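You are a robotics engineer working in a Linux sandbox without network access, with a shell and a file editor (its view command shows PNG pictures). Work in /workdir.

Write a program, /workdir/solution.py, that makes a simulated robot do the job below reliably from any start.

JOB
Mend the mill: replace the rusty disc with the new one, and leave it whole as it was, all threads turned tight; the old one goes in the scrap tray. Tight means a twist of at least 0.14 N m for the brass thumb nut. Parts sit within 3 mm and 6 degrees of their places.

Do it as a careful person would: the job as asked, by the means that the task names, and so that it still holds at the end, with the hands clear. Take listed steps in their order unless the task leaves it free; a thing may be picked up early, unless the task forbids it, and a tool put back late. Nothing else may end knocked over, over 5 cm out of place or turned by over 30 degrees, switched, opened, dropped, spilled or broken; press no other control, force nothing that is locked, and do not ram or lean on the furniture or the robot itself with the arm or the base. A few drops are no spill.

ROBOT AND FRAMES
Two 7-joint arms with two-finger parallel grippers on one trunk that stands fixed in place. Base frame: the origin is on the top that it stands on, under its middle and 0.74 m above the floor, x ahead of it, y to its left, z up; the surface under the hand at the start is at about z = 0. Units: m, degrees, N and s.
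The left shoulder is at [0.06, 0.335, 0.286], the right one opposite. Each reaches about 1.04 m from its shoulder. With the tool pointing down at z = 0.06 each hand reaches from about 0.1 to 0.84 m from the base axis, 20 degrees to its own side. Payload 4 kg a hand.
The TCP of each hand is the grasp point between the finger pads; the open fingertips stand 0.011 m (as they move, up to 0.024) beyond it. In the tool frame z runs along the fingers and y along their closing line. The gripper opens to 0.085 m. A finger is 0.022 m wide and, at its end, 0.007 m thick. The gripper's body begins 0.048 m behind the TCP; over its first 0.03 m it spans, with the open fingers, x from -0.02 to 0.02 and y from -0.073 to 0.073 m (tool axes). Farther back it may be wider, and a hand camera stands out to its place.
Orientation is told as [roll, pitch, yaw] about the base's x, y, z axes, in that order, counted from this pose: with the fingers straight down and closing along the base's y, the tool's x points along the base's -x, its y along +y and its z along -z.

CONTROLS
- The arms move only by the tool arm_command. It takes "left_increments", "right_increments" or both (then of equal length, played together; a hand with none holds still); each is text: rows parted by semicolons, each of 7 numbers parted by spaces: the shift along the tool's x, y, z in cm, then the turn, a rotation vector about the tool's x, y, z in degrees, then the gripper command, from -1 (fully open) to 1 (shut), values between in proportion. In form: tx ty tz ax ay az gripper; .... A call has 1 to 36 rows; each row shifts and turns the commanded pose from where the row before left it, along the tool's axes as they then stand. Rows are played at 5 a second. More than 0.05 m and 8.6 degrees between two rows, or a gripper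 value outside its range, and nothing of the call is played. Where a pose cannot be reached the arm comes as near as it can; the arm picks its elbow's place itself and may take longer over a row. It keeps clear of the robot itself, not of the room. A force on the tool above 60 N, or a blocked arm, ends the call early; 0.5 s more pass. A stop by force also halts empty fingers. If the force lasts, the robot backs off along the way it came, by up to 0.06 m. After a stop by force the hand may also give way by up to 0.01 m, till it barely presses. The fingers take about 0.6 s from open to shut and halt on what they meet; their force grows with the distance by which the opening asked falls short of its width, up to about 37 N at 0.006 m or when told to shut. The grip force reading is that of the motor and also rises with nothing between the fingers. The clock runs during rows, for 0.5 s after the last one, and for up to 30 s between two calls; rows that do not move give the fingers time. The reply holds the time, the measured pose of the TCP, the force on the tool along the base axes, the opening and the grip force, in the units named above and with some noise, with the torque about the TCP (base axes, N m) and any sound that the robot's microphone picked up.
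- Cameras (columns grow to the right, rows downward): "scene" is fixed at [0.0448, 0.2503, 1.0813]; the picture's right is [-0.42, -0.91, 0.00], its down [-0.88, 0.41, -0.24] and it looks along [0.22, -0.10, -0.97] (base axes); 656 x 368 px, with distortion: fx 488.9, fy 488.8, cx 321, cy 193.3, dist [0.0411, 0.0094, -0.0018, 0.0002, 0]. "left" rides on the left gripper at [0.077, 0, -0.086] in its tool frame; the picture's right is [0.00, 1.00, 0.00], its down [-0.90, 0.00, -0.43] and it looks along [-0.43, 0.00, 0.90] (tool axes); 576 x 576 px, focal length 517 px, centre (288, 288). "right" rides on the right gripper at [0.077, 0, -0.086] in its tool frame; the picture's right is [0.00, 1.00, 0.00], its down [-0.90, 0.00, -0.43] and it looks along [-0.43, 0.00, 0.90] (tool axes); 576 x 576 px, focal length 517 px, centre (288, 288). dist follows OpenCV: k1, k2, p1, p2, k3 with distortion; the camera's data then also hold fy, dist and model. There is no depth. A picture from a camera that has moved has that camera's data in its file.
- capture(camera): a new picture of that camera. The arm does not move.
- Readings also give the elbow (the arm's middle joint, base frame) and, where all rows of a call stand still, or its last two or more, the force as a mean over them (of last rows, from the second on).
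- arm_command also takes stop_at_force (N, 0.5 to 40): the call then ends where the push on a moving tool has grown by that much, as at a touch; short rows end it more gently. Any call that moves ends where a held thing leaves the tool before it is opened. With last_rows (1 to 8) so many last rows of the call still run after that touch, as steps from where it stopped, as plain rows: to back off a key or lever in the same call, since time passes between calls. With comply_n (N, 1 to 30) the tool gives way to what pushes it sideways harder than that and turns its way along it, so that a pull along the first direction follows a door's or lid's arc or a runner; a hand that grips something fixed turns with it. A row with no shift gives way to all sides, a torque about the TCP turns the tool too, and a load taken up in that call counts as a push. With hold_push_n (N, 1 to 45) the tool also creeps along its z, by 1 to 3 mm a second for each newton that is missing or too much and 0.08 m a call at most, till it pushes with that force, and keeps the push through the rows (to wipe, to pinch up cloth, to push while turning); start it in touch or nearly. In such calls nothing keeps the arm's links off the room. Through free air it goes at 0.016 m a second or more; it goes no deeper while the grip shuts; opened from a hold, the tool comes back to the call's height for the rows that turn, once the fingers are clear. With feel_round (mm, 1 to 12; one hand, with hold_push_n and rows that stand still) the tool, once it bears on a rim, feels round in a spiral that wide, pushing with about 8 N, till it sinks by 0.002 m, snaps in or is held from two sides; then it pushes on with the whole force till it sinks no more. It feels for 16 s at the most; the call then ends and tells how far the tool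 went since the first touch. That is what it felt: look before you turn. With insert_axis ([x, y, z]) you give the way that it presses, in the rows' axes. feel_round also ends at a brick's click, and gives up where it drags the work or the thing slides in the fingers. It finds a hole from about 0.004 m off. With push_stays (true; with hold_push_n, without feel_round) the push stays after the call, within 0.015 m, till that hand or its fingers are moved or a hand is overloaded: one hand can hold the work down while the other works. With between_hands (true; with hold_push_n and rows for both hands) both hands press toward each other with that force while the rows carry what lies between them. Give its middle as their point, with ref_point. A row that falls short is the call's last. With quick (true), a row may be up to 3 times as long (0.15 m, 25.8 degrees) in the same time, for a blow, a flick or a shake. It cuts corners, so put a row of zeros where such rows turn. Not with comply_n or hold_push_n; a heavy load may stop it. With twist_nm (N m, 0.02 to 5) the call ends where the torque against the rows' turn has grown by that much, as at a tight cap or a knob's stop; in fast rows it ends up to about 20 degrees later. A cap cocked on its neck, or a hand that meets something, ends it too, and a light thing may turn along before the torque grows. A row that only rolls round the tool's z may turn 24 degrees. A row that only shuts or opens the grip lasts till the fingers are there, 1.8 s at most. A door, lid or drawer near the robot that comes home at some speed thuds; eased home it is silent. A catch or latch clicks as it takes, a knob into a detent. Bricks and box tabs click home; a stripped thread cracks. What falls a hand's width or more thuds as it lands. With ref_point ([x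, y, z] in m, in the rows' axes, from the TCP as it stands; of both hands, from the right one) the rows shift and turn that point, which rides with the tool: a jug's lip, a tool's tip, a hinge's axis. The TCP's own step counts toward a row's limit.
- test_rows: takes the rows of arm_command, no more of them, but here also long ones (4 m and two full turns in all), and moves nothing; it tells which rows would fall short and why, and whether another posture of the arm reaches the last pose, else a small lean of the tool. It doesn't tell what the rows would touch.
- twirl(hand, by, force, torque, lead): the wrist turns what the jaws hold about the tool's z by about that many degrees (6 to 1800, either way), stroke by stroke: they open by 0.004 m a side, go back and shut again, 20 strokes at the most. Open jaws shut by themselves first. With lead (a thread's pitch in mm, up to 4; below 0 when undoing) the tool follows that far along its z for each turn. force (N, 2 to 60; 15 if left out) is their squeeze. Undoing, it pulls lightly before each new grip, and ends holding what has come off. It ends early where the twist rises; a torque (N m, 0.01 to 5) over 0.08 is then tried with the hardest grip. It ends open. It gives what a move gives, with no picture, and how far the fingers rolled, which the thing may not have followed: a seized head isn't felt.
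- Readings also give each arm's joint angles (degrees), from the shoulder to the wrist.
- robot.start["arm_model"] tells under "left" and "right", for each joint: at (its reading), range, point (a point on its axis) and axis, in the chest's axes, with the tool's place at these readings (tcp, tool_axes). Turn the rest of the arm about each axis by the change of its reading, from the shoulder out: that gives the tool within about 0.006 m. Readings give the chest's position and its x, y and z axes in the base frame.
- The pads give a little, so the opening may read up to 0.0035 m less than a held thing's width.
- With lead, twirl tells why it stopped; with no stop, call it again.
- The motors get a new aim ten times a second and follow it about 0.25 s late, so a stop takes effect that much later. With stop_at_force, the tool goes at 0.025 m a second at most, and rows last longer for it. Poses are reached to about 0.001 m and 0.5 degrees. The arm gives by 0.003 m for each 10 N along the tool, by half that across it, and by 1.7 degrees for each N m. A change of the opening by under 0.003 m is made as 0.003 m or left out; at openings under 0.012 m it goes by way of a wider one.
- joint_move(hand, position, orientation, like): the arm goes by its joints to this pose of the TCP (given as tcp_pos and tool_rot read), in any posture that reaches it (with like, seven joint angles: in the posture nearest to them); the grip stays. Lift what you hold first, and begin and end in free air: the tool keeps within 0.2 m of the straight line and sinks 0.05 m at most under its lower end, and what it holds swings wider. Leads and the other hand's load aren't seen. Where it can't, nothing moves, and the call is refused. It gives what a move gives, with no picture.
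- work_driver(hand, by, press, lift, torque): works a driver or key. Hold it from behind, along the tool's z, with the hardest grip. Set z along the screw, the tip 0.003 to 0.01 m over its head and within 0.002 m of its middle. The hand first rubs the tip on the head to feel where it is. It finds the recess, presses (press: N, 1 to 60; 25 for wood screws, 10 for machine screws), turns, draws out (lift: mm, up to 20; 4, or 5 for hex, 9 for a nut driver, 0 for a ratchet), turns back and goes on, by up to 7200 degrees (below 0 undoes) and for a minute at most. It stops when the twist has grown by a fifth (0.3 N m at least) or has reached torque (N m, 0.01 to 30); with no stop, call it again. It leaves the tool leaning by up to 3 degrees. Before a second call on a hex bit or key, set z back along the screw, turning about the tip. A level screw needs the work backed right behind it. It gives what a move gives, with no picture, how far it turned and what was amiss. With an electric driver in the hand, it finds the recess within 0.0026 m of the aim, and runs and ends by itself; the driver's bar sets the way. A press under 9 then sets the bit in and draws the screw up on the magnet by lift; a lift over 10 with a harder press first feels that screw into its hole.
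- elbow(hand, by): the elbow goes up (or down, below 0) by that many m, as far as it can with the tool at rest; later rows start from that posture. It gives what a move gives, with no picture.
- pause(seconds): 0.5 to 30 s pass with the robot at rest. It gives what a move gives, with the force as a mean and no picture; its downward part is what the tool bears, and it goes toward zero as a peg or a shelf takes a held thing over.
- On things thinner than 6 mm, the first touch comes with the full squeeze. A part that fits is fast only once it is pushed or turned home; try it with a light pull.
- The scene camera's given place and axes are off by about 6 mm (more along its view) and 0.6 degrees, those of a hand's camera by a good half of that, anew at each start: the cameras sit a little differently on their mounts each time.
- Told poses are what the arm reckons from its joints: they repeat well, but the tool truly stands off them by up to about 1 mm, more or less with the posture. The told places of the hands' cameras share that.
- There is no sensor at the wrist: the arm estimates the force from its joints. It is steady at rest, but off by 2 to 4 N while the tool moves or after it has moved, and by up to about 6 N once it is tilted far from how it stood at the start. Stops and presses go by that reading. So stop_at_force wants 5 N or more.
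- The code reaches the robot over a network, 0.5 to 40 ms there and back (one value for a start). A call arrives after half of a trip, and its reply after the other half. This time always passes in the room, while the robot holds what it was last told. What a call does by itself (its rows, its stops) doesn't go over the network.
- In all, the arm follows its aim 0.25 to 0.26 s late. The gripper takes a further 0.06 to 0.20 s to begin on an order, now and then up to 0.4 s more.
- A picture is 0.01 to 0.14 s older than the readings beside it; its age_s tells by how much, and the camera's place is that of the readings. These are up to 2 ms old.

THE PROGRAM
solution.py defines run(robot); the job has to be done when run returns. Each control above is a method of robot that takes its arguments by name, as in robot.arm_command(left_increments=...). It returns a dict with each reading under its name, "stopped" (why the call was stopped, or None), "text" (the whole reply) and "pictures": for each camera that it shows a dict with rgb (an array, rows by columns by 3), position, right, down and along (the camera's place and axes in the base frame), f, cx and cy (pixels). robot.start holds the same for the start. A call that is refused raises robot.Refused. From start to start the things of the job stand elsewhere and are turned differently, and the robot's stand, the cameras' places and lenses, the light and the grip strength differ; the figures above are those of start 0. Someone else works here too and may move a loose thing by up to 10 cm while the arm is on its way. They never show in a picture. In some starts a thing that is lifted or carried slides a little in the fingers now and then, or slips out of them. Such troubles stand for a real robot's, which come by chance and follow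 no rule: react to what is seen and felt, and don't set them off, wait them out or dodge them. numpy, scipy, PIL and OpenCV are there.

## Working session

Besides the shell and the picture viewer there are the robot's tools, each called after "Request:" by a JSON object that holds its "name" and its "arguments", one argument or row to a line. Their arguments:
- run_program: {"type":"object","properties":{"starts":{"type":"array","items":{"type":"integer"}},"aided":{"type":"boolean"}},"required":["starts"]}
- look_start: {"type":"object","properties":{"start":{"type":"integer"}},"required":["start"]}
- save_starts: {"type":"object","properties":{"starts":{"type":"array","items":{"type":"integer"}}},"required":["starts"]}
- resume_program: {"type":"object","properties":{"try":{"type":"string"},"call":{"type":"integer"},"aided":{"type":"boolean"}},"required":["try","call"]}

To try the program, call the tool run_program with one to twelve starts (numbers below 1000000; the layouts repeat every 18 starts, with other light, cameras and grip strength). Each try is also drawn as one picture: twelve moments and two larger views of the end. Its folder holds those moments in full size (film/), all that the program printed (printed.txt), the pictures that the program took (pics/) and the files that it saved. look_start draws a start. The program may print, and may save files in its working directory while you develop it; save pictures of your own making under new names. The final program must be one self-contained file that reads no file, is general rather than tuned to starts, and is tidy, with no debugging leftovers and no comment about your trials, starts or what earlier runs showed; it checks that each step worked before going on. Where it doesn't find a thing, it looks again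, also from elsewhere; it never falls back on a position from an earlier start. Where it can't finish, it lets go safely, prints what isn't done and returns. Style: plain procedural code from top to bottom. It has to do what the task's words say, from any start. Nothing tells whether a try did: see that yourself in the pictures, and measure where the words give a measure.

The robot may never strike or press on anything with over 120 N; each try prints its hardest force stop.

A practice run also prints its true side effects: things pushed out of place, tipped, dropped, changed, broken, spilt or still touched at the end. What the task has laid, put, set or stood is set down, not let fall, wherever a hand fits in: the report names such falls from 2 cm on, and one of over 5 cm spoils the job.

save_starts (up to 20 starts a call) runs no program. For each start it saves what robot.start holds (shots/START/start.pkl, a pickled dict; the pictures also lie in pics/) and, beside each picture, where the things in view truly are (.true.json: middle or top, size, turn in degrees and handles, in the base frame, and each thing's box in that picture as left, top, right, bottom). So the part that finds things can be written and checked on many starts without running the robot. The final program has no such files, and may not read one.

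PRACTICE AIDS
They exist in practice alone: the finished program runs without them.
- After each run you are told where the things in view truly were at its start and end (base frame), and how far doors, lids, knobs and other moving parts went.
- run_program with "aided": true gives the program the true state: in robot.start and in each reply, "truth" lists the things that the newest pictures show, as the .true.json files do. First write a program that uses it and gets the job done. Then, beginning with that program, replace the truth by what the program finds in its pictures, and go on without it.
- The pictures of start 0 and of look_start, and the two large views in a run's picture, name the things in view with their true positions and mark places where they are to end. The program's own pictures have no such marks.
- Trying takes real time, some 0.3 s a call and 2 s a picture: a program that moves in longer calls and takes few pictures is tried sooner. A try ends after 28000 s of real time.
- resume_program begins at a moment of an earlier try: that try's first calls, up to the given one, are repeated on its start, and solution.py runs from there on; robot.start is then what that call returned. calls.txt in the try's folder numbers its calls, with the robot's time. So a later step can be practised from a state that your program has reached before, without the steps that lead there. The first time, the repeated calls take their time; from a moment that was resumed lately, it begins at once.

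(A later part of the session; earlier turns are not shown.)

View /tmp/m.png

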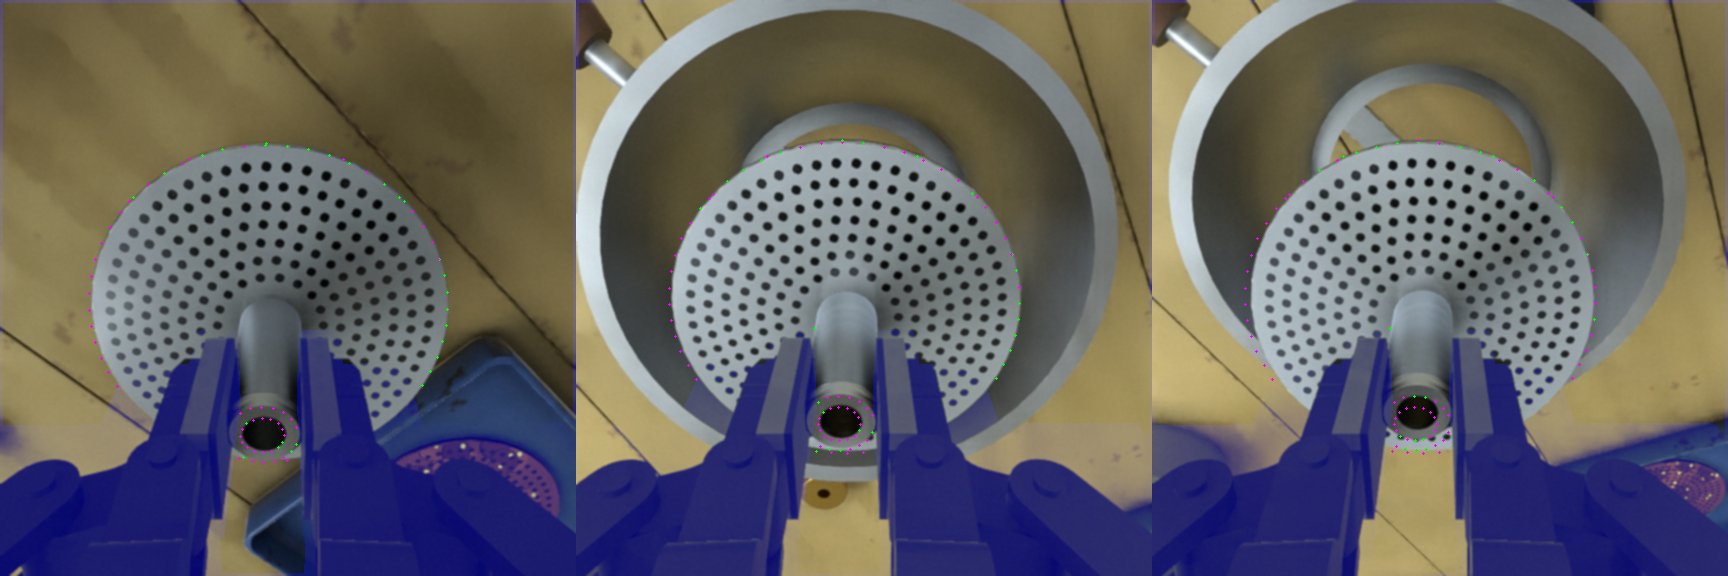

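```bash
cd /workdir && cat w/s1.py
```

```text
"""Mend the food mill: swap its rusty disc for the new one and screw it together again.

Poses are 4 x 4 matrices in the base frame. A part's own frame has its origin at the
foot of its bore and z up the bore; the crank's x points to its knob.
"""
import cv2
import numpy as np
from scipy.spatial import cKDTree
from scipy.spatial.transform import Rotation

MM = 0.001
AHEAD, LEFT, UP = np.eye(3)
RANDOM = np.random.default_rng(0)
TABLE_GRID = np.dstack(np.meshgrid(np.arange(-0.1, 1.1, 0.01), np.arange(-0.7, 0.8, 0.01), [0.0]))

# What is known so far: the robot, its last reply and where the things are.
STATE = {}


class Trouble(Exception):
    """A step did not work out, but can be tried again."""


class Stuck(Exception):
    """The job cannot be finished."""


class Buried(Stuck):
    """The nut has fallen into the bowl, and the fingers cannot get it out."""


# ---------------------------------------------------------------- poses

def pose_of(position=(0, 0, 0), turn=(0, 0, 0)):
    """Pose (or stack of poses) from a position and a rotation vector in degrees."""
    position, turn = np.broadcast_arrays(np.asarray(position, float), np.asarray(turn, float))
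    pose = np.zeros(position.shape[:-1] + (4, 4))
    pose[..., :3, :3] = Rotation.from_rotvec(turn.reshape(-1, 3), degrees=True).as_matrix().reshape(
        pose[..., :3, :3].shape)
    pose[..., :3, 3] = position
    pose[..., 3, 3] = 1
    return pose


def standing(place, z=0.0, yaw=0.0):
    return pose_of([place[0], place[1], z], [0, 0, yaw])


def nudged(pose, shift=(0, 0, 0), turn=(0, 0, 0)):
    """The pose shifted along, and turned about, the base axes through its own origin."""
    change = pose_of(shift, turn)
    result = change @ pose
    result[..., :3, 3] = pose[..., :3, 3] + change[..., :3, 3]
    return result


def outward(pose, points):
    return points @ np.swapaxes(pose[..., :3, :3], -1, -2) + pose[..., None, :3, 3]


def inward(pose, points):
    return (points - pose[..., None, :3, 3]) @ pose[..., :3, :3]


def heading(vector):
    return np.degrees(np.arctan2(vector[..., 1], vector[..., 0]))


def towards(angle):
    return np.array([np.cos(np.radians(angle)), np.sin(np.radians(angle)), 0.0])


def wrapped(angle, middle=0.0):
    return middle + (angle - middle + 180) % 360 - 180


def tilt_of(pose):
    return np.degrees(np.arccos(np.clip(pose[..., 2, 2], -1, 1)))


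def combinations(*choices):
    """Every combination of the choices, as one flat array for each."""
    return [column.ravel() for column in np.meshgrid(*choices)]


def apart(a, b):
    """Level distance between two poses."""
    return np.linalg.norm(a[:2, 3] - b[:2, 3])


# ---------------------------------------------------------------- shapes, in mm
# An edge point is a row: place, direction, radius. With a radius it stands for the side
# of a round rod, wherever the camera sees that side.

def ring(z, radius, count, x=0.0):
    a = np.linspace(0, 2 * np.pi, count, endpoint=False)
    return np.column_stack([x + radius * np.cos(a), radius * np.sin(a), z + 0 * a,
                            -np.sin(a), np.cos(a), 0 * a, 0 * a])


def path(corners, count, radius=0.0):
    corners = np.array(corners, float)
    return np.array([[*(a + t * (b - a)), *((b - a) / np.linalg.norm(b - a)), r]
                     for a, b in zip(corners, corners[1:])
                     for t in np.linspace(0.12, 0.88, count) for r in sorted({-radius, radius})])


def oblong(z, x, y, count):
    return path([(x, y, z), (-x, y, z), (-x, -y, z), (x, -y, z), (x, y, z)], count)


def upright_rod(low, high, radius, count, x=0.0):
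    return path([(x, 0, low), (x, 0, high)], count, radius)


def shape(grain, edges, colours, solids=(), bulk=()):
    """grain: the coarsest useful resolution. solids: upright cylinders (x, low, high, radius)."""
    skin = [ring(z, r, int(r) + 8, x) for x, low, high, r in solids
            for z in np.linspace(low, high, int(high - low) // 6 + 2)]
    return {'grain': grain * MM,
            'edges': np.vstack(edges) * [MM, MM, MM, 1, 1, 1, MM],
            'colours': {name: np.vstack(rows)[:, :3] * MM for name, rows in colours.items()},
            'solids': np.array(solids).reshape(-1, 4) * MM,
            'skin': np.vstack([*skin, *bulk, *edges])[:, :3] * MM}


def disc_shape(colour):
    return shape(6, [ring(2.7, 52.5, 60), ring(0, 52.5, 16), ring(50, 7.55, 20), ring(50, 4.65, 16),
                     ring(0, 4.65, 8), upright_rod(5, 48, 8.8, 5)],
                 {colour: [ring(2, 47, 12), ring(2, 26, 6), upright_rod(10, 50, 0, 3)]},
                 [(0, 0, 2.7, 52.5), (0, 2.7, 50, 8.8)], [ring(2.7, r, r) for r in (20, 31, 42)])


BLADE = np.array([[*(49.46 * towards(a)[:2]), z]
                  for a, z in zip(np.linspace(100, 260, 7), np.linspace(4.1, 22.4, 7))])
ARM = [(13, 0, 29.3), (43, 0, 29.3), (62.3, 0, 52)]
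HANDLE = [(-106, 0, 97), (-176, 0, 97)]
LEGS = [ring(z, 5 if z > 10 else 8, 8) + [*((95 - z / 3) * towards(a)), 0, 0, 0, 0]
        for a in (90, 210, 330) for z in range(6, 70, 8)]
SHAPES = {
    'mill': shape(6, [ring(105.1, 91.2, 80), ring(104.1, 84, 80)], {'steel': [ring(104.6, 87, 24)]},
                  bulk=[ring(z, r, 70) for z, r in ((53, 55), (63, 62), (73, 68), (83, 74), (93, 79))]
                  + [ring(z, 3, 4) for z in range(58, 119, 5)] + [ring(97, 12, 8, -170)]
                  + [path(HANDLE, 8) + [0, y, 8, 0, 0, 0, 0] for y in (-9, 9)]
                  + LEGS),
    'handle': shape(4, [path([(-x, 0, 97), (-x - 12, 0, 97)], 4, r)
                        for x, r in ((93, 3.6), (117, 10.6), (129, 11), (141, 11.3), (153, 11.7))],
                    {'brown': [path(HANDLE, 6)]}),
    'nut': shape(2.5, [ring(18, 14.9, 40), ring(18, 4.2, 16), ring(4.6, 14.9, 28), ring(0, 8.8, 24),
                       ring(0, 4.4, 16), upright_rod(4.6, 18, 15, 3), upright_rod(0, 4.6, 8.8, 3)],
                 {'brass': [ring(17, 11, 8), ring(5, 11, 8)]}, [(0, 4.6, 18, 14.9), (0, 0, 4.6, 8.8)]),
    'crank': shape(5, [path(BLADE, 8), *[path([c * [0.35, 0.35, 1], c], 8) for c in BLADE[::6]],
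                       ring(52, 12.7, 28), ring(52, 4.9, 18), ring(1, 12.7, 12), ring(1, 10, 12),
                       upright_rod(22, 50, 13, 6), path(ARM, 9, 3), ring(86.2, 8, 14, 62.3),
                       ring(77, 12, 14, 62.3), upright_rod(65, 77, 11.8, 5, 62.3)],
                   {'red': [ring(66, 7, 4, 62.3), ring(79, 7, 4, 62.3)],
                    'steel': [BLADE * [0.8, 0.8, 1], np.array([[0, 0, 25], [0, 0, 45]])]},
                   [(0, 1, 52, 12.7), (62.3, 66, 77, 12), (62.3, 56, 86.2, 8)],
                   [path(BLADE * [k, k, 1], 3) for k in (0.5, 0.75)]),
    'old disc': disc_shape('rust'),
    'new disc': disc_shape('steel'),
    'rest': shape(5, [oblong(10.2, 55, 50, 14), ring(60, 7, 16), upright_rod(15, 58, 8, 4)],
                  {'wood': [oblong(10, 46, 41, 4)]}, [(0, 10, 60, 7)], [oblong(10, 30, 28, 6)]),
    'tray': shape(7, [oblong(21, 80, 80, 14)], {'blue': [oblong(10, 70, 70, 5)]},
                  bulk=[oblong(22, 76, 76, 20), oblong(4, 25, 25, 3)]),
}

# Colours as ranges of log(red / green) and log(blue / green), counted from the table's.
COLOURS = {'brass': ((-0.3, -3.0), (0.3, -0.15)), 'red': ((0.5, 0.1), (3.0, 0.7)),
           'rust': ((0.15, -0.15), (0.55, 0.4)), 'steel': ((-0.3, 0.25), (-0.05, 0.62)),
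           'wood': ((0.025, 0.05), (0.12, 0.17)), 'blue': ((-0.8, 0.72), (-0.33, 1.3)),
           'brown': ((0.03, 0.08), (0.35, 0.42))}


def fingertip(opening):
    """How far the fingertips stand beyond the TCP."""
    return np.interp(opening, [0.04, 0.06, 0.085], [0.0237, 0.0205, 0.011])


def hand_boxes(opening):
    """The hand as boxes (low corner, high corner) in the tool frame: fingers, wrist, body, camera."""
    y, z = opening / 2, fingertip(opening)
    finger = np.array([[(-0.011, y, z - 0.04), (0.011, y + 0.008, z)],
                       [(-0.014, y + 0.004, z - 0.06), (0.014, y + 0.02, z - 0.019)],
                       [(-0.02, y, -0.078), (0.02, min(y + 0.04, 0.073), z - 0.045)]])
    boxes = [np.sort(box * [1, side, 1], axis=0) for box in finger for side in (1, -1)]
    return np.array(boxes + [[(-0.07, -0.07, -0.38), (0.07, 0.07, -0.23)],
                             [(-0.04, -0.055, -0.23), (0.04, 0.055, -0.078)],
                             [(0.04, -0.025, -0.13), (0.105, 0.025, -0.07)]])


def box_corners(boxes):
    return np.stack([boxes[:, [i, j, k], [0, 1, 2]] for i in (0, 1) for j in (0, 1) for k in (0, 1)], 1)


# ---------------------------------------------------------------- pictures

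def make_view(camera, picture):
    """A picture made ready for measuring: undistorted, with its colours and the fingers masked."""
    rgb, f = np.ascontiguousarray(picture['rgb']), picture['f']
    lens = np.array([[f, 0, picture['cx']], [0, f, picture['cy']], [0, 0, 1.0]])
    if picture.get('dist') is not None:
        true_lens = lens.copy()
        true_lens[1, 1] = picture.get('fy', f)
        rgb = cv2.undistort(rgb, true_lens, np.array(picture['dist'], float), None, lens)
    told = pose_of(picture['position'])
    told[:3, :3] = Rotation.from_matrix(
        np.column_stack([picture['right'], picture['down'], picture['along']])).as_matrix()
    view = {'camera': camera, 'told': told, 'f': f, 'middle': lens[:2, 2] - 0.5, 'maps': {},
            'image': cv2.GaussianBlur(rgb.astype(np.float32), (0, 0), 0.7),
            'free': np.pad(np.ones(np.subtract(rgb.shape[:2], 6), np.float32), 3)}

    logs = np.log(cv2.GaussianBlur(view['image'], (0, 0), 0.8) + 4)
    tint = logs[..., [0, 2]] - logs[..., [1]]
    table = cv2.inRange(tint, (0.0, -0.6), (0.3, -0.3)) > 0
    if table.mean() > 0.2 or (table.any() and camera not in STATE['table tint']):
        STATE['table tint'][camera] = np.median(tint[table], axis=0)
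    view['tint'] = (tint - STATE['table tint'].get(camera, (0.15, -0.44))).astype(np.float32)
    # Brass in a glare looks pale, as its red and green are clipped.
    green, blue = view['image'][..., 1], view['image'][..., 2]
    view['tint'][(green > 235) & (blue < green - 12)] = (0, -1)

    if camera != 'scene':
        for corners in box_corners(hand_boxes(opening_of(camera))[:6]):
            blank_out(view, outward(tool_pose(camera), corners))
    return view


def blank_out(view, points):
    """Marks the part of the picture that a body with these points covers as unusable."""
    hull = cv2.convexHull(np.int32(project(view, points)))
    cv2.fillConvexPoly(view['free'], hull, 0)
    cv2.polylines(view['free'], [hull], True, 0, 5)


def camera_pose(view):
    return view['told'] @ STATE['mount'][view['camera']]


def project(view, points):
    seen = inward(camera_pose(view), points)
    return seen[..., :2] / np.maximum(seen[..., 2:], 0.01) * view['f'] + view['middle']


def sample(image, pixels):
    """Values of an image at an array (rows, columns, 2) of pixels."""
    return cv2.remap(image, pixels.astype(np.float32), None, cv2.INTER_LINEAR)


def hidden(points, eye, solids):
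    """Which points lie behind one of the solids; points and eye are in the solids' frame."""
    sight = eye - points
    rise = np.where(abs(sight[..., 2]) < 1e-9, 1e-9, sight[..., 2])
    run = (sight[..., :2] ** 2).sum(-1) + 1e-12
    covered = np.zeros(points.shape[:-1], bool)
    for x, low, high, radius in solids:
        a, b = (low + 0.4 * MM - points[..., 2]) / rise, (high - 0.4 * MM - points[..., 2]) / rise
        first, last = np.maximum(np.minimum(a, b), 0), np.minimum(np.maximum(a, b), 1)
        offset = points[..., :2] - [x, 0]
        nearest = np.clip(-(offset * sight[..., :2]).sum(-1) / run, first, last)
        miss = ((offset + nearest[..., None] * sight[..., :2]) ** 2).sum(-1)
        covered |= (first < last) & (miss < (radius - 0.4 * MM) ** 2)
    return covered


def outline(view, name, poses):
    """A thing's edge points at each pose: places, pixels, normals, and which of them show."""
    edges = SHAPES[name]['edges']
    eye = inward(poses, camera_pose(view)[None, :3, 3])
    along, radius = edges[:, 3:6], edges[:, 6:]
    out = eye - edges[:, :3]
    out -= (out * along).sum(-1, keepdims=True) * along
    distance = np.linalg.norm(out, axis=-1, keepdims=True) + 1e-9
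    near = np.minimum(abs(radius) / distance, 1)
    local = edges[:, :3] + (radius * np.sqrt(1 - near ** 2) * np.cross(along, out)
                            + abs(radius) * near * out) / distance
    points = outward(poses, local)
    pixels = project(view, points)
    step = project(view, outward(poses, local + 0.1 * MM * along)) - pixels
    normals = step[..., ::-1] * [1, -1] / (np.linalg.norm(step, axis=-1, keepdims=True) + 1e-9)
    facing = (near[..., 0] < 0.7) & ~hidden(local, eye, SHAPES[name]['solids'])
    return points, pixels, normals, facing & (sample(view['free'], pixels) > 0.9), facing


def coarse_maps(view, name, shrink):
    """A smaller picture's edge directions (as doubled angles) and its masks of a thing's colours."""
    if (name, shrink) not in view['maps']:
        def small(image):
            return cv2.resize(image, None, fx=1 / shrink, fy=1 / shrink, interpolation=cv2.INTER_AREA)
        masks = {colour: small(view['free'] * (cv2.inRange(view['tint'], *COLOURS[colour]) > 0))
                 for colour in SHAPES[name]['colours']}
        layers = np.dstack([small(view['image']), *(40 * mask for mask in masks.values())])
        dx, dy = (cv2.Sobel(layers, -1, *order) / 8 for order in ((1, 0), (0, 1)))
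        size = np.sqrt((dx ** 2 + dy ** 2).sum(-1, keepdims=True)) + 1e-6
        angles = np.dstack([(dx ** 2 - dy ** 2).sum(-1), (2 * dx * dy).sum(-1)]) / (size * (size + 4))
        view['maps'][name, shrink] = cv2.GaussianBlur(angles, (0, 0), 0.6), masks
    return view['maps'][name, shrink]


def colour_match(view, name, poses, shrink=1):
    """How much of a thing, at each pose, shows its own colours; what is not in view counts a third."""
    shares = []
    for colour, mask in coarse_maps(view, name, shrink)[1].items():
        pixels = project(view, outward(poses, SHAPES[name]['colours'][colour]))
        unseen = 1 - sample(view['free'], pixels)
        shares.append((sample(mask, (pixels + 0.5) / shrink - 0.5) + unseen / 3).mean(-1))
    return np.mean(shares, axis=0)


def likeness(views, name, poses, grain):
    """How well each pose explains the views, judged at a resolution of `grain` metres."""
    total = np.zeros(len(poses))
    for view in views:
        distance = np.median(np.linalg.norm(poses[:, :3, 3] - camera_pose(view)[:3, 3], axis=1))
        shrink = 2 ** int(np.clip(np.round(np.log2(0.7 * grain * view['f'] / distance)), 0, 4))
        for start in range(0, len(poses), 1000):
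            some = poses[start:start + 1000]
            _, pixels, n, shown, facing = outline(view, name, some)
            angles = sample(coarse_maps(view, name, shrink)[0], (pixels + 0.5) / shrink - 0.5)
            agree = angles[..., 0] * (n[..., 0] ** 2 - n[..., 1] ** 2) + 2 * angles[..., 1] * n.prod(-1)
            total[start:start + 1000] += ((agree * shown).sum(1) / facing.sum(1).clip(20)
                                          + 0.5 * colour_match(view, name, some, shrink))
    return total / len(views)


def edge_offsets(view, pixels, normals, reach):
    """For each point the way along its normal to the best edge within reach, and whether there is one."""
    steps = np.arange(-reach - 1, reach + 1.1, 0.5)
    line = pixels[:, None] + steps[:, None] * normals[:, None]
    aside = normals[:, None, ::-1] * [1, -1]
    strips = [sample(view['image'], line + k * aside) for k in (-1, 0, 1)]
    profile = np.mean(strips, axis=0)
    across = np.linalg.norm(profile[:, 2:] - profile[:, :-2], axis=2)
    lengthwise = np.linalg.norm(strips[2] - strips[0], axis=2)[:, 2:-2] / 2
    before, here, after = across[:, :-2], across[:, 1:-1], across[:, 2:]
    peaks = (here >= before) & (here > after) & (here > 2.5) & (here > 2 * lengthwise)
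    merit = peaks * np.minimum(here, 20) * np.exp(-(steps[2:-2] / reach) ** 2)
    best = np.arange(len(pixels)), merit.argmax(1)
    fine = (before - after)[best] / np.minimum((before - 2 * here + after)[best], -1e-6) / 4
    return steps[2:-2][best[1]] + fine.clip(-0.25, 0.25), merit[best] > 0


def edge_equations(view, name, pose, reach):
    """Weighted equations that move a thing's edge points onto the edges seen, and how many fit."""
    points, pixels, normals, shown, _ = (a[0] for a in outline(view, name, pose[None]))
    offsets, found = edge_offsets(view, pixels, normals, reach)
    use = shown & found
    pull = np.column_stack([((project(view, points + 1e-5 * axis) - pixels) * normals).sum(1) / 1e-5
                            for axis in np.eye(3)])
    weight = use / np.sqrt(1 + (4 * offsets / reach) ** 2) / max(1.5, reach)
    return points, pull * weight[:, None], offsets * weight, (use & (abs(offsets) < 0.9)).sum(), shown.sum()


def by_pose(points, pull, origin):
    """The equations' coefficients for a shift (m) and a turn (degrees) about the origin."""
    return np.hstack([pull, np.radians(np.cross(points - origin, pull))])


def refine(views, name, pose, slack, reaches=(6, 4, 3, 2, 1.5)):
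    """Fits a pose to the edges. slack: how far each of its six freedoms may be off (m, degrees).

    Returns the pose and the share of the thing's visible edge points that lie on edges.
    """
    slack, moved = np.array(slack, float), np.zeros(6)
    for reach in (*reaches, reaches[-1]):
        parts = [edge_equations(view, name, pose, reach) for view in views]
        rows = np.vstack([by_pose(p[0], p[1], pose[:3, 3]) for p in parts]) * slack
        step = np.linalg.solve(rows.T @ rows + np.eye(6), rows.T @ np.hstack([p[2] for p in parts]) - moved)
        moved += step
        pose = nudged(pose, *np.split(step * slack, 2))
    return pose, sum(p[3] for p in parts) / max(sum(p[4] for p in parts), 30)


def best_of(fits):
    return max(fits, key=lambda fit: fit[1])


ROUGH_ROUNDS = [(1.6, 200), (1.6, 150), (1.3, 100), (1, 70)]
FINE_ROUNDS = [(1, 50), (1, 40), (0.7, 30), (0.7, 20), (0.5, 15), (0.35, 10), (0.25, 6)]


def grow(views, name, poses, slack):
    """The best fit that can be grown from the given trial poses, and its quality (0 to 1)."""
    grain = SHAPES[name]['grain']
    swing = np.degrees(1 / np.linalg.norm(SHAPES[name]['skin'], axis=1).max())
    tumbled = bool(min(slack[3:]) > 5)
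    # Each column of poses is a family that climbs by itself; the less promising ones drop out.
    poses = poses[None]
    for size, keep in ROUGH_ROUNDS * tumbled + FINE_ROUNDS:
        scores = likeness(views, name, poses.reshape(-1, 4, 4), size * grain).reshape(poses.shape[:2])
        families = np.argsort(-scores.max(0))[:keep]
        best = poses[scores.argmax(0)[families], families]
        spread = np.minimum(size * grain * np.repeat([0.5, 0.7 * swing], 3), slack)
        jitter = RANDOM.normal(size=(24, len(best), 6)) * spread
        jitter[0] = 0
        poses = nudged(best, jitter[..., :3], jitter[..., 3:])
        if tumbled:
            poses[-4:] = best @ pose_of(turn=RANDOM.normal(0, 15, (4, len(best), 1)) * UP)
    pose, quality = best_of(refine(views, name, pose, slack) for pose in best)
    # A fit can catch on a nearby edge, most of all in its distance from the camera: hops set it free.
    ray = pose[:3, 3] - camera_pose(views[0])[:3, 3]
    hops = RANDOM.normal(size=(30, 6)) * np.minimum(3 * spread, slack)
    hops[::2, :3] += np.outer(RANDOM.uniform(-2, 2, 15), ray / np.linalg.norm(ray)) * slack[:3]
    for hop in hops if slack[4] else ():
        pose, quality = best_of([(pose, quality), refine(views, name, nudged(pose, hop[:3], hop[3:]), slack)])
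    return pose, quality


def search(views, name, poses, slack):
    """Grows a fit from those trial poses at which the thing shows its colours."""
    def match(poses):
        return np.mean([colour_match(view, name, poses) for view in views], axis=0)

    matches = np.concatenate([match(some) for some in np.array_split(poses, len(poses) // 20000 + 1)])
    order = np.argsort(-matches)[:30000]
    poses = poses[order[matches[order] > 0.36]]
    if not len(poses):
        return None, 0.0
    pose, quality = grow(views, name, poses, slack)
    return pose, quality * (match(pose[None])[0] > 0.36)


def calibrate(views, trials):
    """Finds how a hand's camera truly sits from views of the mill's rim at different wrist rolls.

    trials are trial poses of the mill. Tells whether the views agree in the end.
    """
    camera = views[0]['camera']
    seen = [search([view], 'mill', trials, [0.005, 0.005, 0.005, 0, 0, 0])[0] for view in views]
    if any(pose is None for pose in seen):
        return False
    rows = np.vstack([np.hstack([np.eye(3, 2), -view['told'][:3, :3]]) for view in views])
    first = np.linalg.lstsq(rows, np.hstack([pose[:3, 3] for pose in seen]), rcond=None)[0]
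    mill, STATE['mount'][camera] = standing(first), pose_of(first[2:])

    slack = np.array([0.01, 0.01, 0.004, 0.004, 0.005, 0.4, 0.4, 0.4])
    moved = np.zeros(8)
    for reach in (7, 5, 3, 2, 2, 1.5, 1.5):
        rows, wanted, good, shown = [], [], 0, 0
        for view in views:
            points, pull, offsets, fitting, count = edge_equations(view, 'mill', mill, reach)
            own = camera_pose(view)
            rows.append(np.hstack([pull[:, :2], -by_pose(inward(own, points), pull @ own[:3, :3], 0)]))
            wanted.append(offsets)
            good, shown = good + fitting, shown + count
        rows = np.vstack(rows) * slack
        step = np.linalg.solve(rows.T @ rows + np.eye(8), rows.T @ np.hstack(wanted) - moved)
        moved += step
        step *= slack
        mill = nudged(mill, [*step[:2], 0])
        STATE['mount'][camera] = STATE['mount'][camera] @ pose_of(step[2:5], step[5:])
    agreed = good > 0.65 * max(shown, 100)
    if not agreed:
        STATE['mount'][camera] = np.eye(4)
    return agreed
```

```bash
cd /workdir && cat w/s2.py
```

```text
# ---------------------------------------------------------------- arms

DOWN = pose_of(turn=(0, 180, 0))
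SIDE = {'left': 1, 'right': -1}
OPEN, WIDE = 0.042, 0.085
UPPER_ARM, FOREARM, WRIST_TO_TCP = 0.42, 0.314, 0.31

# The round pieces by which a part is gripped: their width, how far the fingertips reach past
# the grip point, and the grip points on their axes, the best one first.
DISC_HOLD = (0.0176, 0.0137, [(0, 0, 0.04), (0, 0, 0.024)])
HOLDS = {'nut': (0.030, 0.006, [(0, 0, 0.0113)]), 'old disc': DISC_HOLD, 'new disc': DISC_HOLD,
         'crank': (0.0254, 0.0107, [(0, 0, 0.042), (0, 0, 0.026)])}

# Where the sheet metal of a fallen part can be pinched; x points away from the edge, z across the sheet.
FACETS = (BLADE[1:] + BLADE[:-1]) / 2 * [0.77, 0.77, 1] * MM
DISC_RIM = pose_of([(-0.04, 0, 0.0014)])
RIMS = {'old disc': DISC_RIM, 'new disc': DISC_RIM,
        'crank': pose_of(FACETS, np.outer(heading(-FACETS), UP)) @ pose_of(turn=-10 * AHEAD)}


def opening_of(hand):
    return STATE['reply'][f'{hand}_grip_width']


def tool_pose(hand):
    turn = Rotation.from_euler('xyz', STATE['reply'][f'{hand}_tool_rot'], degrees=True)
    return pose_of(STATE['reply'][f'{hand}_tcp_pos'], turn.as_rotvec(degrees=True)) @ DOWN


def load_of(hand):
    """The name of the part in this hand, if there is one."""
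    return STATE['load']['name'] if STATE['load'].get('hand') == hand else None


def wrist_of(hand, tools):
    """From the shoulder to the wrist."""
    return tools[..., :3, 3] - WRIST_TO_TCP * tools[..., :3, 2] - STATE['shoulder'][hand]


def posture(hand, tools):
    """The angles that put the tool at these poses with the elbow straight up.

    They are the arm's swing, the bends of shoulder and elbow, and the wrist's twist, bend and roll.
    """
    def corner(a, b, opposite):
        return np.degrees(np.arccos(np.clip((a ** 2 + b ** 2 - opposite ** 2) / (2 * a * b), -1, 1)))

    wrist = wrist_of(hand, tools)
    span, swing = np.linalg.norm(wrist, axis=-1), heading(wrist)
    shoulder = np.degrees(np.arccos(wrist[..., 2] / span)) - corner(UPPER_ARM, span, FOREARM)
    elbow = 180 - corner(UPPER_ARM, FOREARM, span)
    forearm = pose_of(turn=swing[..., None] * UP) @ pose_of(turn=(shoulder + elbow)[..., None] * LEFT)
    rest = np.swapaxes(forearm, -1, -2) @ tools
    return np.array([swing, shoulder, elbow, heading(rest[..., :3, 2]), tilt_of(rest), heading(rest[..., 2, :3])])


def route(hand, start, goal):
    """25 poses that the tool passes when the joints turn evenly from the start to the goal."""
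    swing, shoulder, elbow, twist, bend, roll = np.linspace(posture(hand, start), posture(hand, goal), 25).T
    tools = pose_of(STATE['shoulder'][hand])
    for angle, axis, length in ((swing, UP, 0), (shoulder, LEFT, UPPER_ARM), (elbow, LEFT, FOREARM),
                                (twist, UP, 0), (bend, LEFT, WRIST_TO_TCP), (180 - roll, UP, 0)):
        tools = tools @ pose_of(turn=np.outer(angle, axis)) @ pose_of(length * UP)
    return tools


def pointing_down(hand, position, roll):
    """The upright tool at a position, with the wrist rolled that far from the middle of its range."""
    yaw = heading(position - STATE['shoulder'][hand]) - 180 + roll
    return pose_of(position, yaw * UP) @ DOWN


def way(hand, goals, pace):
    """Poses on straight lines from the hand's aim through the goals, one for each row."""
    poses = [STATE['aim'][hand]]
    for goal in goals:
        shift = (goal - poses[-1])[:3, 3]
        turn = Rotation.from_matrix(goal[:3, :3] @ poses[-1][:3, :3].T).as_rotvec(degrees=True)
        count = int(max(np.linalg.norm(shift) / pace, np.linalg.norm(turn) / 8.4)) + 1
        shares = np.arange(1, count + 1)[:, None] / count
        poses += list(nudged(poses[-1], shares * shift, shares * turn))
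    return poses[1:]


def rows_for(hand, poses):
    """The rows that lead through the poses, and the aim that they end at."""
    aim, rows = STATE['aim'][hand], []
    for pose in poses:
        step = np.linalg.inv(aim) @ pose
        shift = np.round(100 * step[:3, 3], 2)
        turn = np.round(Rotation.from_matrix(step[:3, :3]).as_rotvec(degrees=True), 1)
        aim = aim @ pose_of(shift / 100, turn)
        rows.append(' '.join(f'{v:.3f}' for v in (*shift, *turn, 1 - 2 * STATE['jaws'][hand] / WIDE)))
    return rows, aim


def playable(hand, poses):
    """Asks the robot whether the hand can pass through the poses."""
    try:
        reply = STATE['robot'].test_rows(**{f'{hand}_increments': ';'.join(rows_for(hand, poses)[0])})
    except STATE['robot'].Refused:
        return False
    return 'every row is in reach' in reply['text']


def in_reach(hand, goals):
    """Whether the hand can go down to each of the goals in turn."""
    poses = [STATE['aim'][hand]]
    for goal in goals:
        poses += [*route(hand, poses[-1], raised(goal, 0.18))[6::6], goal, raised(goal, 0.18)]
    return playable(hand, poses[1:])


def follow(hand, reply, aim):
    """Takes in the reply to a move and tells whether nothing stopped the hand. Notices a lost load."""
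    STATE['reply'] = reply
    STATE['aim'][hand] = tool_pose(hand) if reply['stopped'] else aim
    name = load_of(hand)
    if name:
        STATE['at'][name] = tool_pose(hand) @ STATE['load']['held']
        if opening_of(hand) < STATE['load']['width'] - 0.005 or 'left the tool' in (reply['stopped'] or ''):
            STATE['load'] = {}
            raise Trouble(f'the {name} slipped out of the fingers')
    return not reply['stopped']


def play(hand, poses, **guard):
    """Moves through the poses and tells whether nothing stopped the hand."""
    for first in range(0, len(poses), 36):
        rows, aim = rows_for(hand, poses[first:first + 36])
        if not follow(hand, STATE['robot'].arm_command(**{f'{hand}_increments': ';'.join(rows)}, **guard), aim):
            return False
    return True


def set_jaws(hand, opening):
    if opening != STATE['jaws'][hand]:
        STATE['jaws'][hand] = opening
        play(hand, [STATE['aim'][hand]])


def move(hand, goal, pace=0.03, **guard):
    """Moves straight to the goal and comes to rest there; tells whether nothing stopped the hand."""
    return play(hand, [*way(hand, [goal], pace), goal], **guard)


def check_arrival(hand, goal, unhindered):
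    """How far the tool is off the goal, provided that it got there at all."""
    miss = (tool_pose(hand) - goal)[:3, 3]
    askew = Rotation.from_matrix(tool_pose(hand)[:3, :3].T @ goal[:3, :3]).magnitude()
    if not unhindered or np.linalg.norm(miss) > 0.012 or np.degrees(askew) > 6:
        STATE['aim'][hand] = tool_pose(hand)
        STATE['missed'][hand].append(goal)
        raise Trouble(f'the {hand} hand was held up on its way')
    return miss


def arrive(hand, goal, pace=0.03, within=0.003, **guard):
    """Moves straight to the goal and makes sure that the tool is there."""
    miss = check_arrival(hand, goal, move(hand, goal, pace, **guard))
    for _ in range(3):
        if np.linalg.norm(miss) > within:
            STATE['aim'][hand] = nudged(STATE['aim'][hand], 0.7 * miss)
            miss = check_arrival(hand, goal, move(hand, goal))


def swing_to(hand, goal):
    """Goes to the goal by the joints, which keeps the elbow up and so clear of walls and the other arm."""
    side = SIDE[hand]
    joints = np.insert(posture(hand, goal), 2, 0) * [-side, 1, side, 1, side, 1, -side]
    turn = Rotation.from_matrix((goal @ DOWN)[:3, :3]).as_euler('xyz', degrees=True)
    try:
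        reply = STATE['robot'].joint_move(hand=hand, position=goal[:3, 3].tolist(), orientation=turn.tolist(),
                                          like=joints.tolist())
    except STATE['robot'].Refused:
        check_arrival(hand, goal, playable(hand, [goal]) and move(hand, goal))
    else:
        check_arrival(hand, goal, follow(hand, reply, goal))


def creep(hand, goal, within=0.003):
    """Goes to the goal slowly enough to stop at a touch."""
    arrive(hand, goal, 0.005, within, stop_at_force=10)


def raised(pose, level):
    return nudged(pose, UP * max(0.0, level - pose[2, 3]))


def backed_off(tools, distance):
    return tools @ pose_of([0, 0, -distance])


def bare_table():
    """Which cells of the table's grid have been seen bare."""
    return cv2.medianBlur(np.uint8(STATE['bare']), 5)


def obstacles(without=None):
    """Points on all known things, and in mounds that stand for whatever else is not bare table."""
    skins = {name: outward(pose, SHAPES[name]['skin']) for name, pose in STATE['at'].items()}
    cells, unknown = TABLE_GRID[..., :2], np.float32(1 - bare_table())
    for skin in skins.values():
        unknown *= cKDTree(skin[:, :2]).query(cells, distance_upper_bound=0.04)[0] > 0.04
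    # Like the leaflet on its stand, a mound rises away from the mill and is steep on its other sides.
    inwards = STATE['at'].get('mill', np.eye(4))[:2, 3] - cells
    inwards /= np.linalg.norm(inwards, axis=-1, keepdims=True) + 1e-9
    depth = sum(0.01 * sample(unknown, 100 * (cells - cells[0, 0]) + step * inwards) for step in range(15))
    heights = cv2.dilate(1.85 * depth * unknown, np.ones((3, 3), np.uint8))[..., None]
    mounds = np.vstack([(TABLE_GRID + share * heights * UP)[::step, ::step].reshape(-1, 3)
                        for share, step in ((1, 2), (0.7, 3), (0.4, 3))])
    return np.vstack([mounds[mounds[:, 2] > 0.03], *(skin for name, skin in skins.items() if name != without)])


def safe_level(hand, poses):
    """The height of the TCP at which the hand and its load pass over everything along these poses."""
    def cells(points):
        return tuple(np.moveaxis(np.int32(100 * points[..., :2] + 150).clip(0, 299), -1, 0))

    name = load_of(hand)
    body = box_corners(hand_boxes(opening_of(hand))).reshape(-1, 3) + [0, 0, 0.018]
    if name:
        body = np.vstack([body, outward(STATE['load']['held'], SHAPES[name]['skin'])])
    swept, points, skyline = outward(poses, body), obstacles(without=name), np.full((300, 300), 0.05)
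    np.maximum.at(skyline, cells(points), points[:, 2])
    skyline = cv2.dilate(skyline, cv2.getStructuringElement(cv2.MORPH_ELLIPSE, (11, 11)))
    return (skyline[cells(swept)] - swept[..., 2] + poses[:, 2:3, 3]).max() + 0.012


def climb(hand, level):
    """Takes the hand straight up to a height, giving up as much of its lean as the wrist needs."""
    top = raised(STATE['aim'][hand], level)
    axis = towards(heading(top[:3, 2]) + 90)
    tops = nudged(top, turn=np.outer(np.linspace(0, 180 - tilt_of(top), 10), axis))
    creep(hand, tops[(strain(hand, tops) < NO_GO).argmax()])


def cross_over(hand, goal):
    """Takes the hand to, or over, the goal, passing above everything on the way."""
    poses = route(hand, STATE['aim'][hand], goal)
    level = safe_level(hand, poses)
    if STATE['aim'][hand][2, 3] < level - 0.002:
        climb(hand, level)
    poses[-1] = raised(goal, level)
    poses[:, 2, 3] = np.linspace(STATE['aim'][hand][2, 3], poses[-1, 2, 3], len(poses))
    # In short legs the joints keep the tool near that level.
    lean, length = np.linalg.norm((poses[-1] - poses[0])[:3, 2:], axis=0)
    for leg in np.array_split(poses, int(max(length / 0.25, lean / 0.5)) + 1):
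        swing_to(hand, leg[-1])


def other(hand):
    return 'left' if hand == 'right' else 'right'


def parking_spots(hand):
    """Places to park a hand, no farther out than the shoulder or the things: beyond may be a wall."""
    shoulder, side = STATE['shoulder'][hand], SIDE[hand]
    limit = max([side * shoulder[1], *(side * STATE['at'][name][1, 3] + 0.1 for name in STATE['sure'])])
    spots = np.array([shoulder * [1, 1, 0] + 0.3 * towards(side * angle) + 0.38 * UP for angle in range(0, 76, 15)])
    return spots[side * spots[:, 1] <= limit]


def clearances(tools, spots):
    """The level distances of the hand at each tool pose, from fingers to wrist, to each spot."""
    ends = outward(tools, np.outer([0, -WRIST_TO_TCP], UP))
    return np.linalg.norm((ends[..., None, :] - spots)[..., :2], axis=-1).min(-2)


def park(hand, tool):
    """Parks a hand clear of the given pose."""
    spots = parking_spots(hand)
    spot = spots[np.minimum(clearances(tool, spots), 0.28).argmax()]
    if np.linalg.norm(spot - STATE['aim'][hand][:3, 3]) > 0.02:
        cross_over(hand, pointing_down(hand, spot, 0))


def make_room(hand, tool):
    """Gets the other hand out of the way of this one, which is to go to the given pose."""
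    if STATE['working'] != hand or clearances(tool, STATE['aim'][other(hand)][None, :3, 3])[0] < 0.26:
        park(other(hand), tool)
    STATE['working'] = hand


def handover(hand):
    """What speaks against going on with this hand: a change of hands takes time."""
    return 0.5 * (hand != STATE['working'])


# ---------------------------------------------------------------- choosing how to grip

NO_GO = 1000.0


def excess(value, limit, unit):
    return (np.maximum(value - limit, 0) / unit) ** 2


def strain(hand, tools):
    """How awkward each tool pose is for the arm; NO_GO and more where it is out of reach."""
    _, shoulder, _, twist, bend, roll = posture(hand, tools)
    span, lean = np.linalg.norm(wrist_of(hand, tools), axis=-1), 180 - tilt_of(tools)
    tips = outward(tools, np.array([[0, 0, 0], [0.105, 0, -0.1], [0, 0, -0.2]]))
    posts = np.min([np.linalg.norm((tips - post)[..., :2], axis=-1).min(-1)
                    for post in (np.zeros(3), *STATE['shoulder'].values())], axis=0)
    # The forearm must not reach across the front of the other shoulder, nor meet the other hand.
    across = np.linalg.norm(wrist_of(other(hand), tools)[..., :2], axis=-1)
    room = clearances(tools, parking_spots(other(hand))).max(-1)
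    beyond = ((span < 0.248) | (span > 0.728) | (abs(twist) > 100) | (bend > 115) | (abs(roll) > 165)
              | (lean > 66) | (posts < 0.09) | (across < 0.27) | (room < 0.16))
    like_missed = sum(np.linalg.norm((tools - goal) * [1, 1, 1, 3], axis=(-2, -1)) < 0.45
                      for goal in STATE['missed'][hand])
    return (excess(0.3, span, 0.045) + excess(span, 0.66, 0.04) + excess(-5, shoulder, 3.5)
            + excess(abs(twist), 45, 25) + excess(12, bend, 4) + excess(bend, 95, 12)
            + excess(abs(roll), 110, 30) + abs(roll) / 400 + excess(0.17, posts, 0.03) + excess(lean, 0, 30)
            + excess(0.35, across, 0.04) + excess(0.26, room, 0.03) + 3 * like_missed + NO_GO * beyond)


def crowding(tools, points=()):
    """How near the open hand comes to the table and the points on its way in; NO_GO where it touches."""
    boxes, up = hand_boxes(OPEN), tools[..., 2, :3]
    boxes[-2:] += np.array([[-0.005], [0.005]])
    gaps = tools[..., 2, 3] + (up @ boxes.mean(1).T - abs(up) @ np.ptp(boxes, axis=1).T / 2).min(-1)
    if len(points):
        along = outward(tools, np.outer([-0.03, -0.17, -0.31], UP)).reshape(-1, 3)
        points = points[cKDTree(along).query(points, distance_upper_bound=0.15)[0] < 0.15]
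    for first in range(0, len(tools) if len(points) else 0, 200):
        some = slice(first, first + 200)
        x, y, z = np.moveaxis(inward(tools[some], points).astype(np.float32), -1, 0)
        for low, high in boxes.astype(np.float32):
            gap = np.max([low[0] - x, x - high[0], low[1] - y, y - high[1], z - high[2]], axis=0)
            gaps[some] = np.minimum(gaps[some], gap.min(1))
    return excess(0.005, gaps, 0.0015) + NO_GO * (gaps < 0.001)


def grips_of(name):
    """Tool poses in a part's frame that hold it by a round piece, open and shut, and doubts about each."""
    _, bite, points = HOLDS[name]
    spins = np.arange(-180, 180, 15) if name == 'crank' else [0]
    asides = [0, -0.004, 0.004] + [-0.008, 0.008] * (name == 'nut')
    rank, spin, lean, aside, short = combinations(range(len(points)), spins, np.arange(-180, 180, 7.5),
                                                  asides, [0, 0.003])
    shift = np.column_stack([aside, 0 * aside, bite - short - fingertip(OPEN)])
    grips = (pose_of(np.array(points)[rank], np.outer(spin, UP)) @ pose_of(turn=np.outer(lean, LEFT))
             @ DOWN @ pose_of(shift))
    # Leaning one way, the hand's camera sees the part and its base only from the side.
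    sidelong = np.clip((-lean - 15) / 6, 0, 8)
    return grips, grips, (16 * rank + abs(spin) / 60 + np.minimum(abs(lean) / 12, 2.5) + sidelong
                          + (aside / 0.004) ** 4 + short / 0.002)


def pinches_of(name):
    """Tool poses that straddle a part's sheet metal, the same once it lies flat in the pads, and doubts."""
    rim, slant, skew, flip = combinations(range(len(RIMS[name])), range(-100, 101, 25), range(-45, 46, 15), [90, -90])
    grips, flat = (RIMS[name][rim] @ pose_of(turn=np.outer(slant, UP)) @ pose_of(turn=np.outer(90 + angle, LEFT))
                   @ pose_of(-0.012 * UP, np.outer(flip, UP)) for angle in (skew, 0 * skew))
    return grips, flat, abs(skew) / 15 + abs(slant) / 50


def grip_point(name, held):
    """The grip point at which a part is held; held is the part's pose in the tool frame."""
    return min(HOLDS[name][2], key=lambda point: np.linalg.norm((held @ pose_of(point))[:3, 3] - 0.012 * UP))


def twins(name, pose):
    """The poses in which a part looks the same as in this one."""
    return pose @ pose_of(turn=np.outer([0] if name == 'crank' else np.arange(0, 360, 15), UP))


def places(name, base):
    """The poses in which a part can be set down on a base or on the table, and how unwelcome each is."""
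    if base != 'table':
        yaws = [STATE['crank yaw']] if (name, base) == ('crank', 'mill') else np.arange(0, 360, 15)
        return STATE['at'][base] @ pose_of(SEATS[name][base] * UP, np.outer(yaws, UP)), np.zeros(len(yaws))
    skin, spots, points = SHAPES[name]['skin'], TABLE_GRID[::4, ::4].reshape(-1, 3), obstacles(without=name)
    room = np.minimum(0.01 * cv2.distanceTransform(bare_table(), cv2.DIST_L2, 5)[::4, ::4].ravel(),
                      cKDTree(points[:, :2]).query(spots[:, :2])[0]) - np.linalg.norm(skin[:, :2], axis=1).max()
    dislike = (np.linalg.norm((spots - STATE['at'][name][:3, 3])[:, :2], axis=1) / 0.15
               + excess(0.09, room, 0.02) + NO_GO * (room < 0.025))
    spot, yaw = combinations(np.argsort(dislike)[:50], np.arange(0, 360, 30))
    flat, options = pose_of(spots[spot], np.outer(yaw, UP)), []
    # A part that has landed upside down is righted in stages, with a new grip after each.
    tilts = [0, 30, 45, 60] + {'nut': [90, 105, 180], 'crank': [135]}.get(name, [])
    spin = 180 - heading(STATE['at'][name][2, :3]) if name == 'crank' else 0
    home = STATE['at']['tray' if name == 'old disc' else 'mill'][:3, 3] + 0.1 * UP
    onward = {hand: min(strain(hand, pointing_down(hand, home, 0)), 30) for hand in SIDE}
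    for tilt in {*tilts, *np.negative(tilts)}:
        turn = pose_of(turn=tilt * LEFT) @ pose_of(turn=spin * UP)
        lean = np.sign(tilt) * 40 * (abs(tilt) > 60)
        regrips = nudged(flat, 0.04 * UP) @ pose_of(turn=lean * LEFT) @ DOWN
        costs = dislike[spot] + abs(tilt) / 2 + np.min([strain(hand, regrips @ flip) + onward[hand] for hand in SIDE
                                                       for flip in pose_of(turn=[0 * UP, 180 * UP])], axis=0)
        if lean:
            costs += crowding(nudged(regrips, 0.02 * UP), points)
        best = np.argsort(costs)[:130]
        options.append((nudged(flat[best] @ turn, -outward(turn, skin)[:, 2].min() * UP), costs[best]))
    return [np.concatenate(column) for column in zip(*options)]


def easiest(hand, poses, dislike, grips, points):
    """For each grip the pose of the part that suits the hand best, and what that costs."""
    if len(grips) * len(poses) > 50000:
        halves = [easiest(hand, poses, dislike, some, points) for some in np.array_split(grips, 2)]
        return [np.concatenate(column) for column in zip(*halves)]
    tools = poses[None] @ grips[:, None]
    costs = strain(hand, tools) + dislike + NO_GO * (strain(hand, backed_off(tools, 0.08)) >= NO_GO)
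    # Only the best poses, and a thinning choice of the others, are checked against the points.
    ranks = np.arange(min(len(poses), 60))
    ranks += ranks ** 4 * (len(poses) - len(ranks)) // 60 ** 4
    order = np.argsort(costs + crowding(tools), axis=1)[:, ranks]
    rows = np.arange(len(grips))[:, None]
    tools, costs = tools[rows, order], costs[rows, order]
    if (costs < NO_GO).any():
        costs[costs < NO_GO] += crowding(tools[costs < NO_GO], points)
    return poses[order[rows[:, 0], costs.argmin(1)]], costs.min(1)


def refuge(name, base):
    """Where a part can be put down to be gripped anew on its way to the base."""
    if name == 'crank':
        return 'rest' if base == 'mill' else 'mill'
    return 'table'


def plans_for(hand, name, stop, pinch, limit):
    """The best ways for a hand to take a part to a stop, as far as picking it up costs less than the limit."""
    grips, holds, doubts = pinches_of(name) if pinch else grips_of(name)
    starts, costs = easiest(hand, twins(name, STATE['at'][name]), 0.0, grips, obstacles())
    able = costs + doubts < limit
    if not able.any():
        return []
    ends, more = easiest(hand, *places(name, stop), holds[able], obstacles(without=name))
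    ways = zip((costs + doubts)[able] + more + handover(hand), starts[able], grips[able], holds[able], ends)
    return [{'cost': cost, 'hand': hand, 'stop': stop, 'pinch': pinch, 'start': start, 'grip': grip, 'hold': hold,
             'end': end} for cost, start, grip, hold, end in sorted(ways, key=lambda way: way[0])[:12]]


def plan_move(name, base):
    """Chooses a hand and a grip that get the part to the base, or else to a stop on the way there."""
    options = [(base, False, 0), (refuge(name, base), False, 20), ('table', False, 40)]
    plans = []
    for stop, pinch, detour in options + [('table', True, 38)] * (name in RIMS):
        for hand in SIDE:
            limit = min([NO_GO] + [plan['cost'] + 15 for plan in plans]) - detour
            if limit > 0:
                plans += [dict(plan, cost=plan['cost'] + detour) for plan in plans_for(hand, name, stop, pinch, limit)]
    for plan in sorted(plans, key=lambda plan: plan['cost']):
        if plan['cost'] < NO_GO:
            tools = [plan['start'] @ plan['grip'], plan['end'] @ plan['hold']]
            make_room(plan['hand'], tools[0])
            if in_reach(plan['hand'], tools):
                STATE['at'][name] = plan['start']
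                return plan
    raise Trouble(f'the fingers cannot get at the {name}')
```

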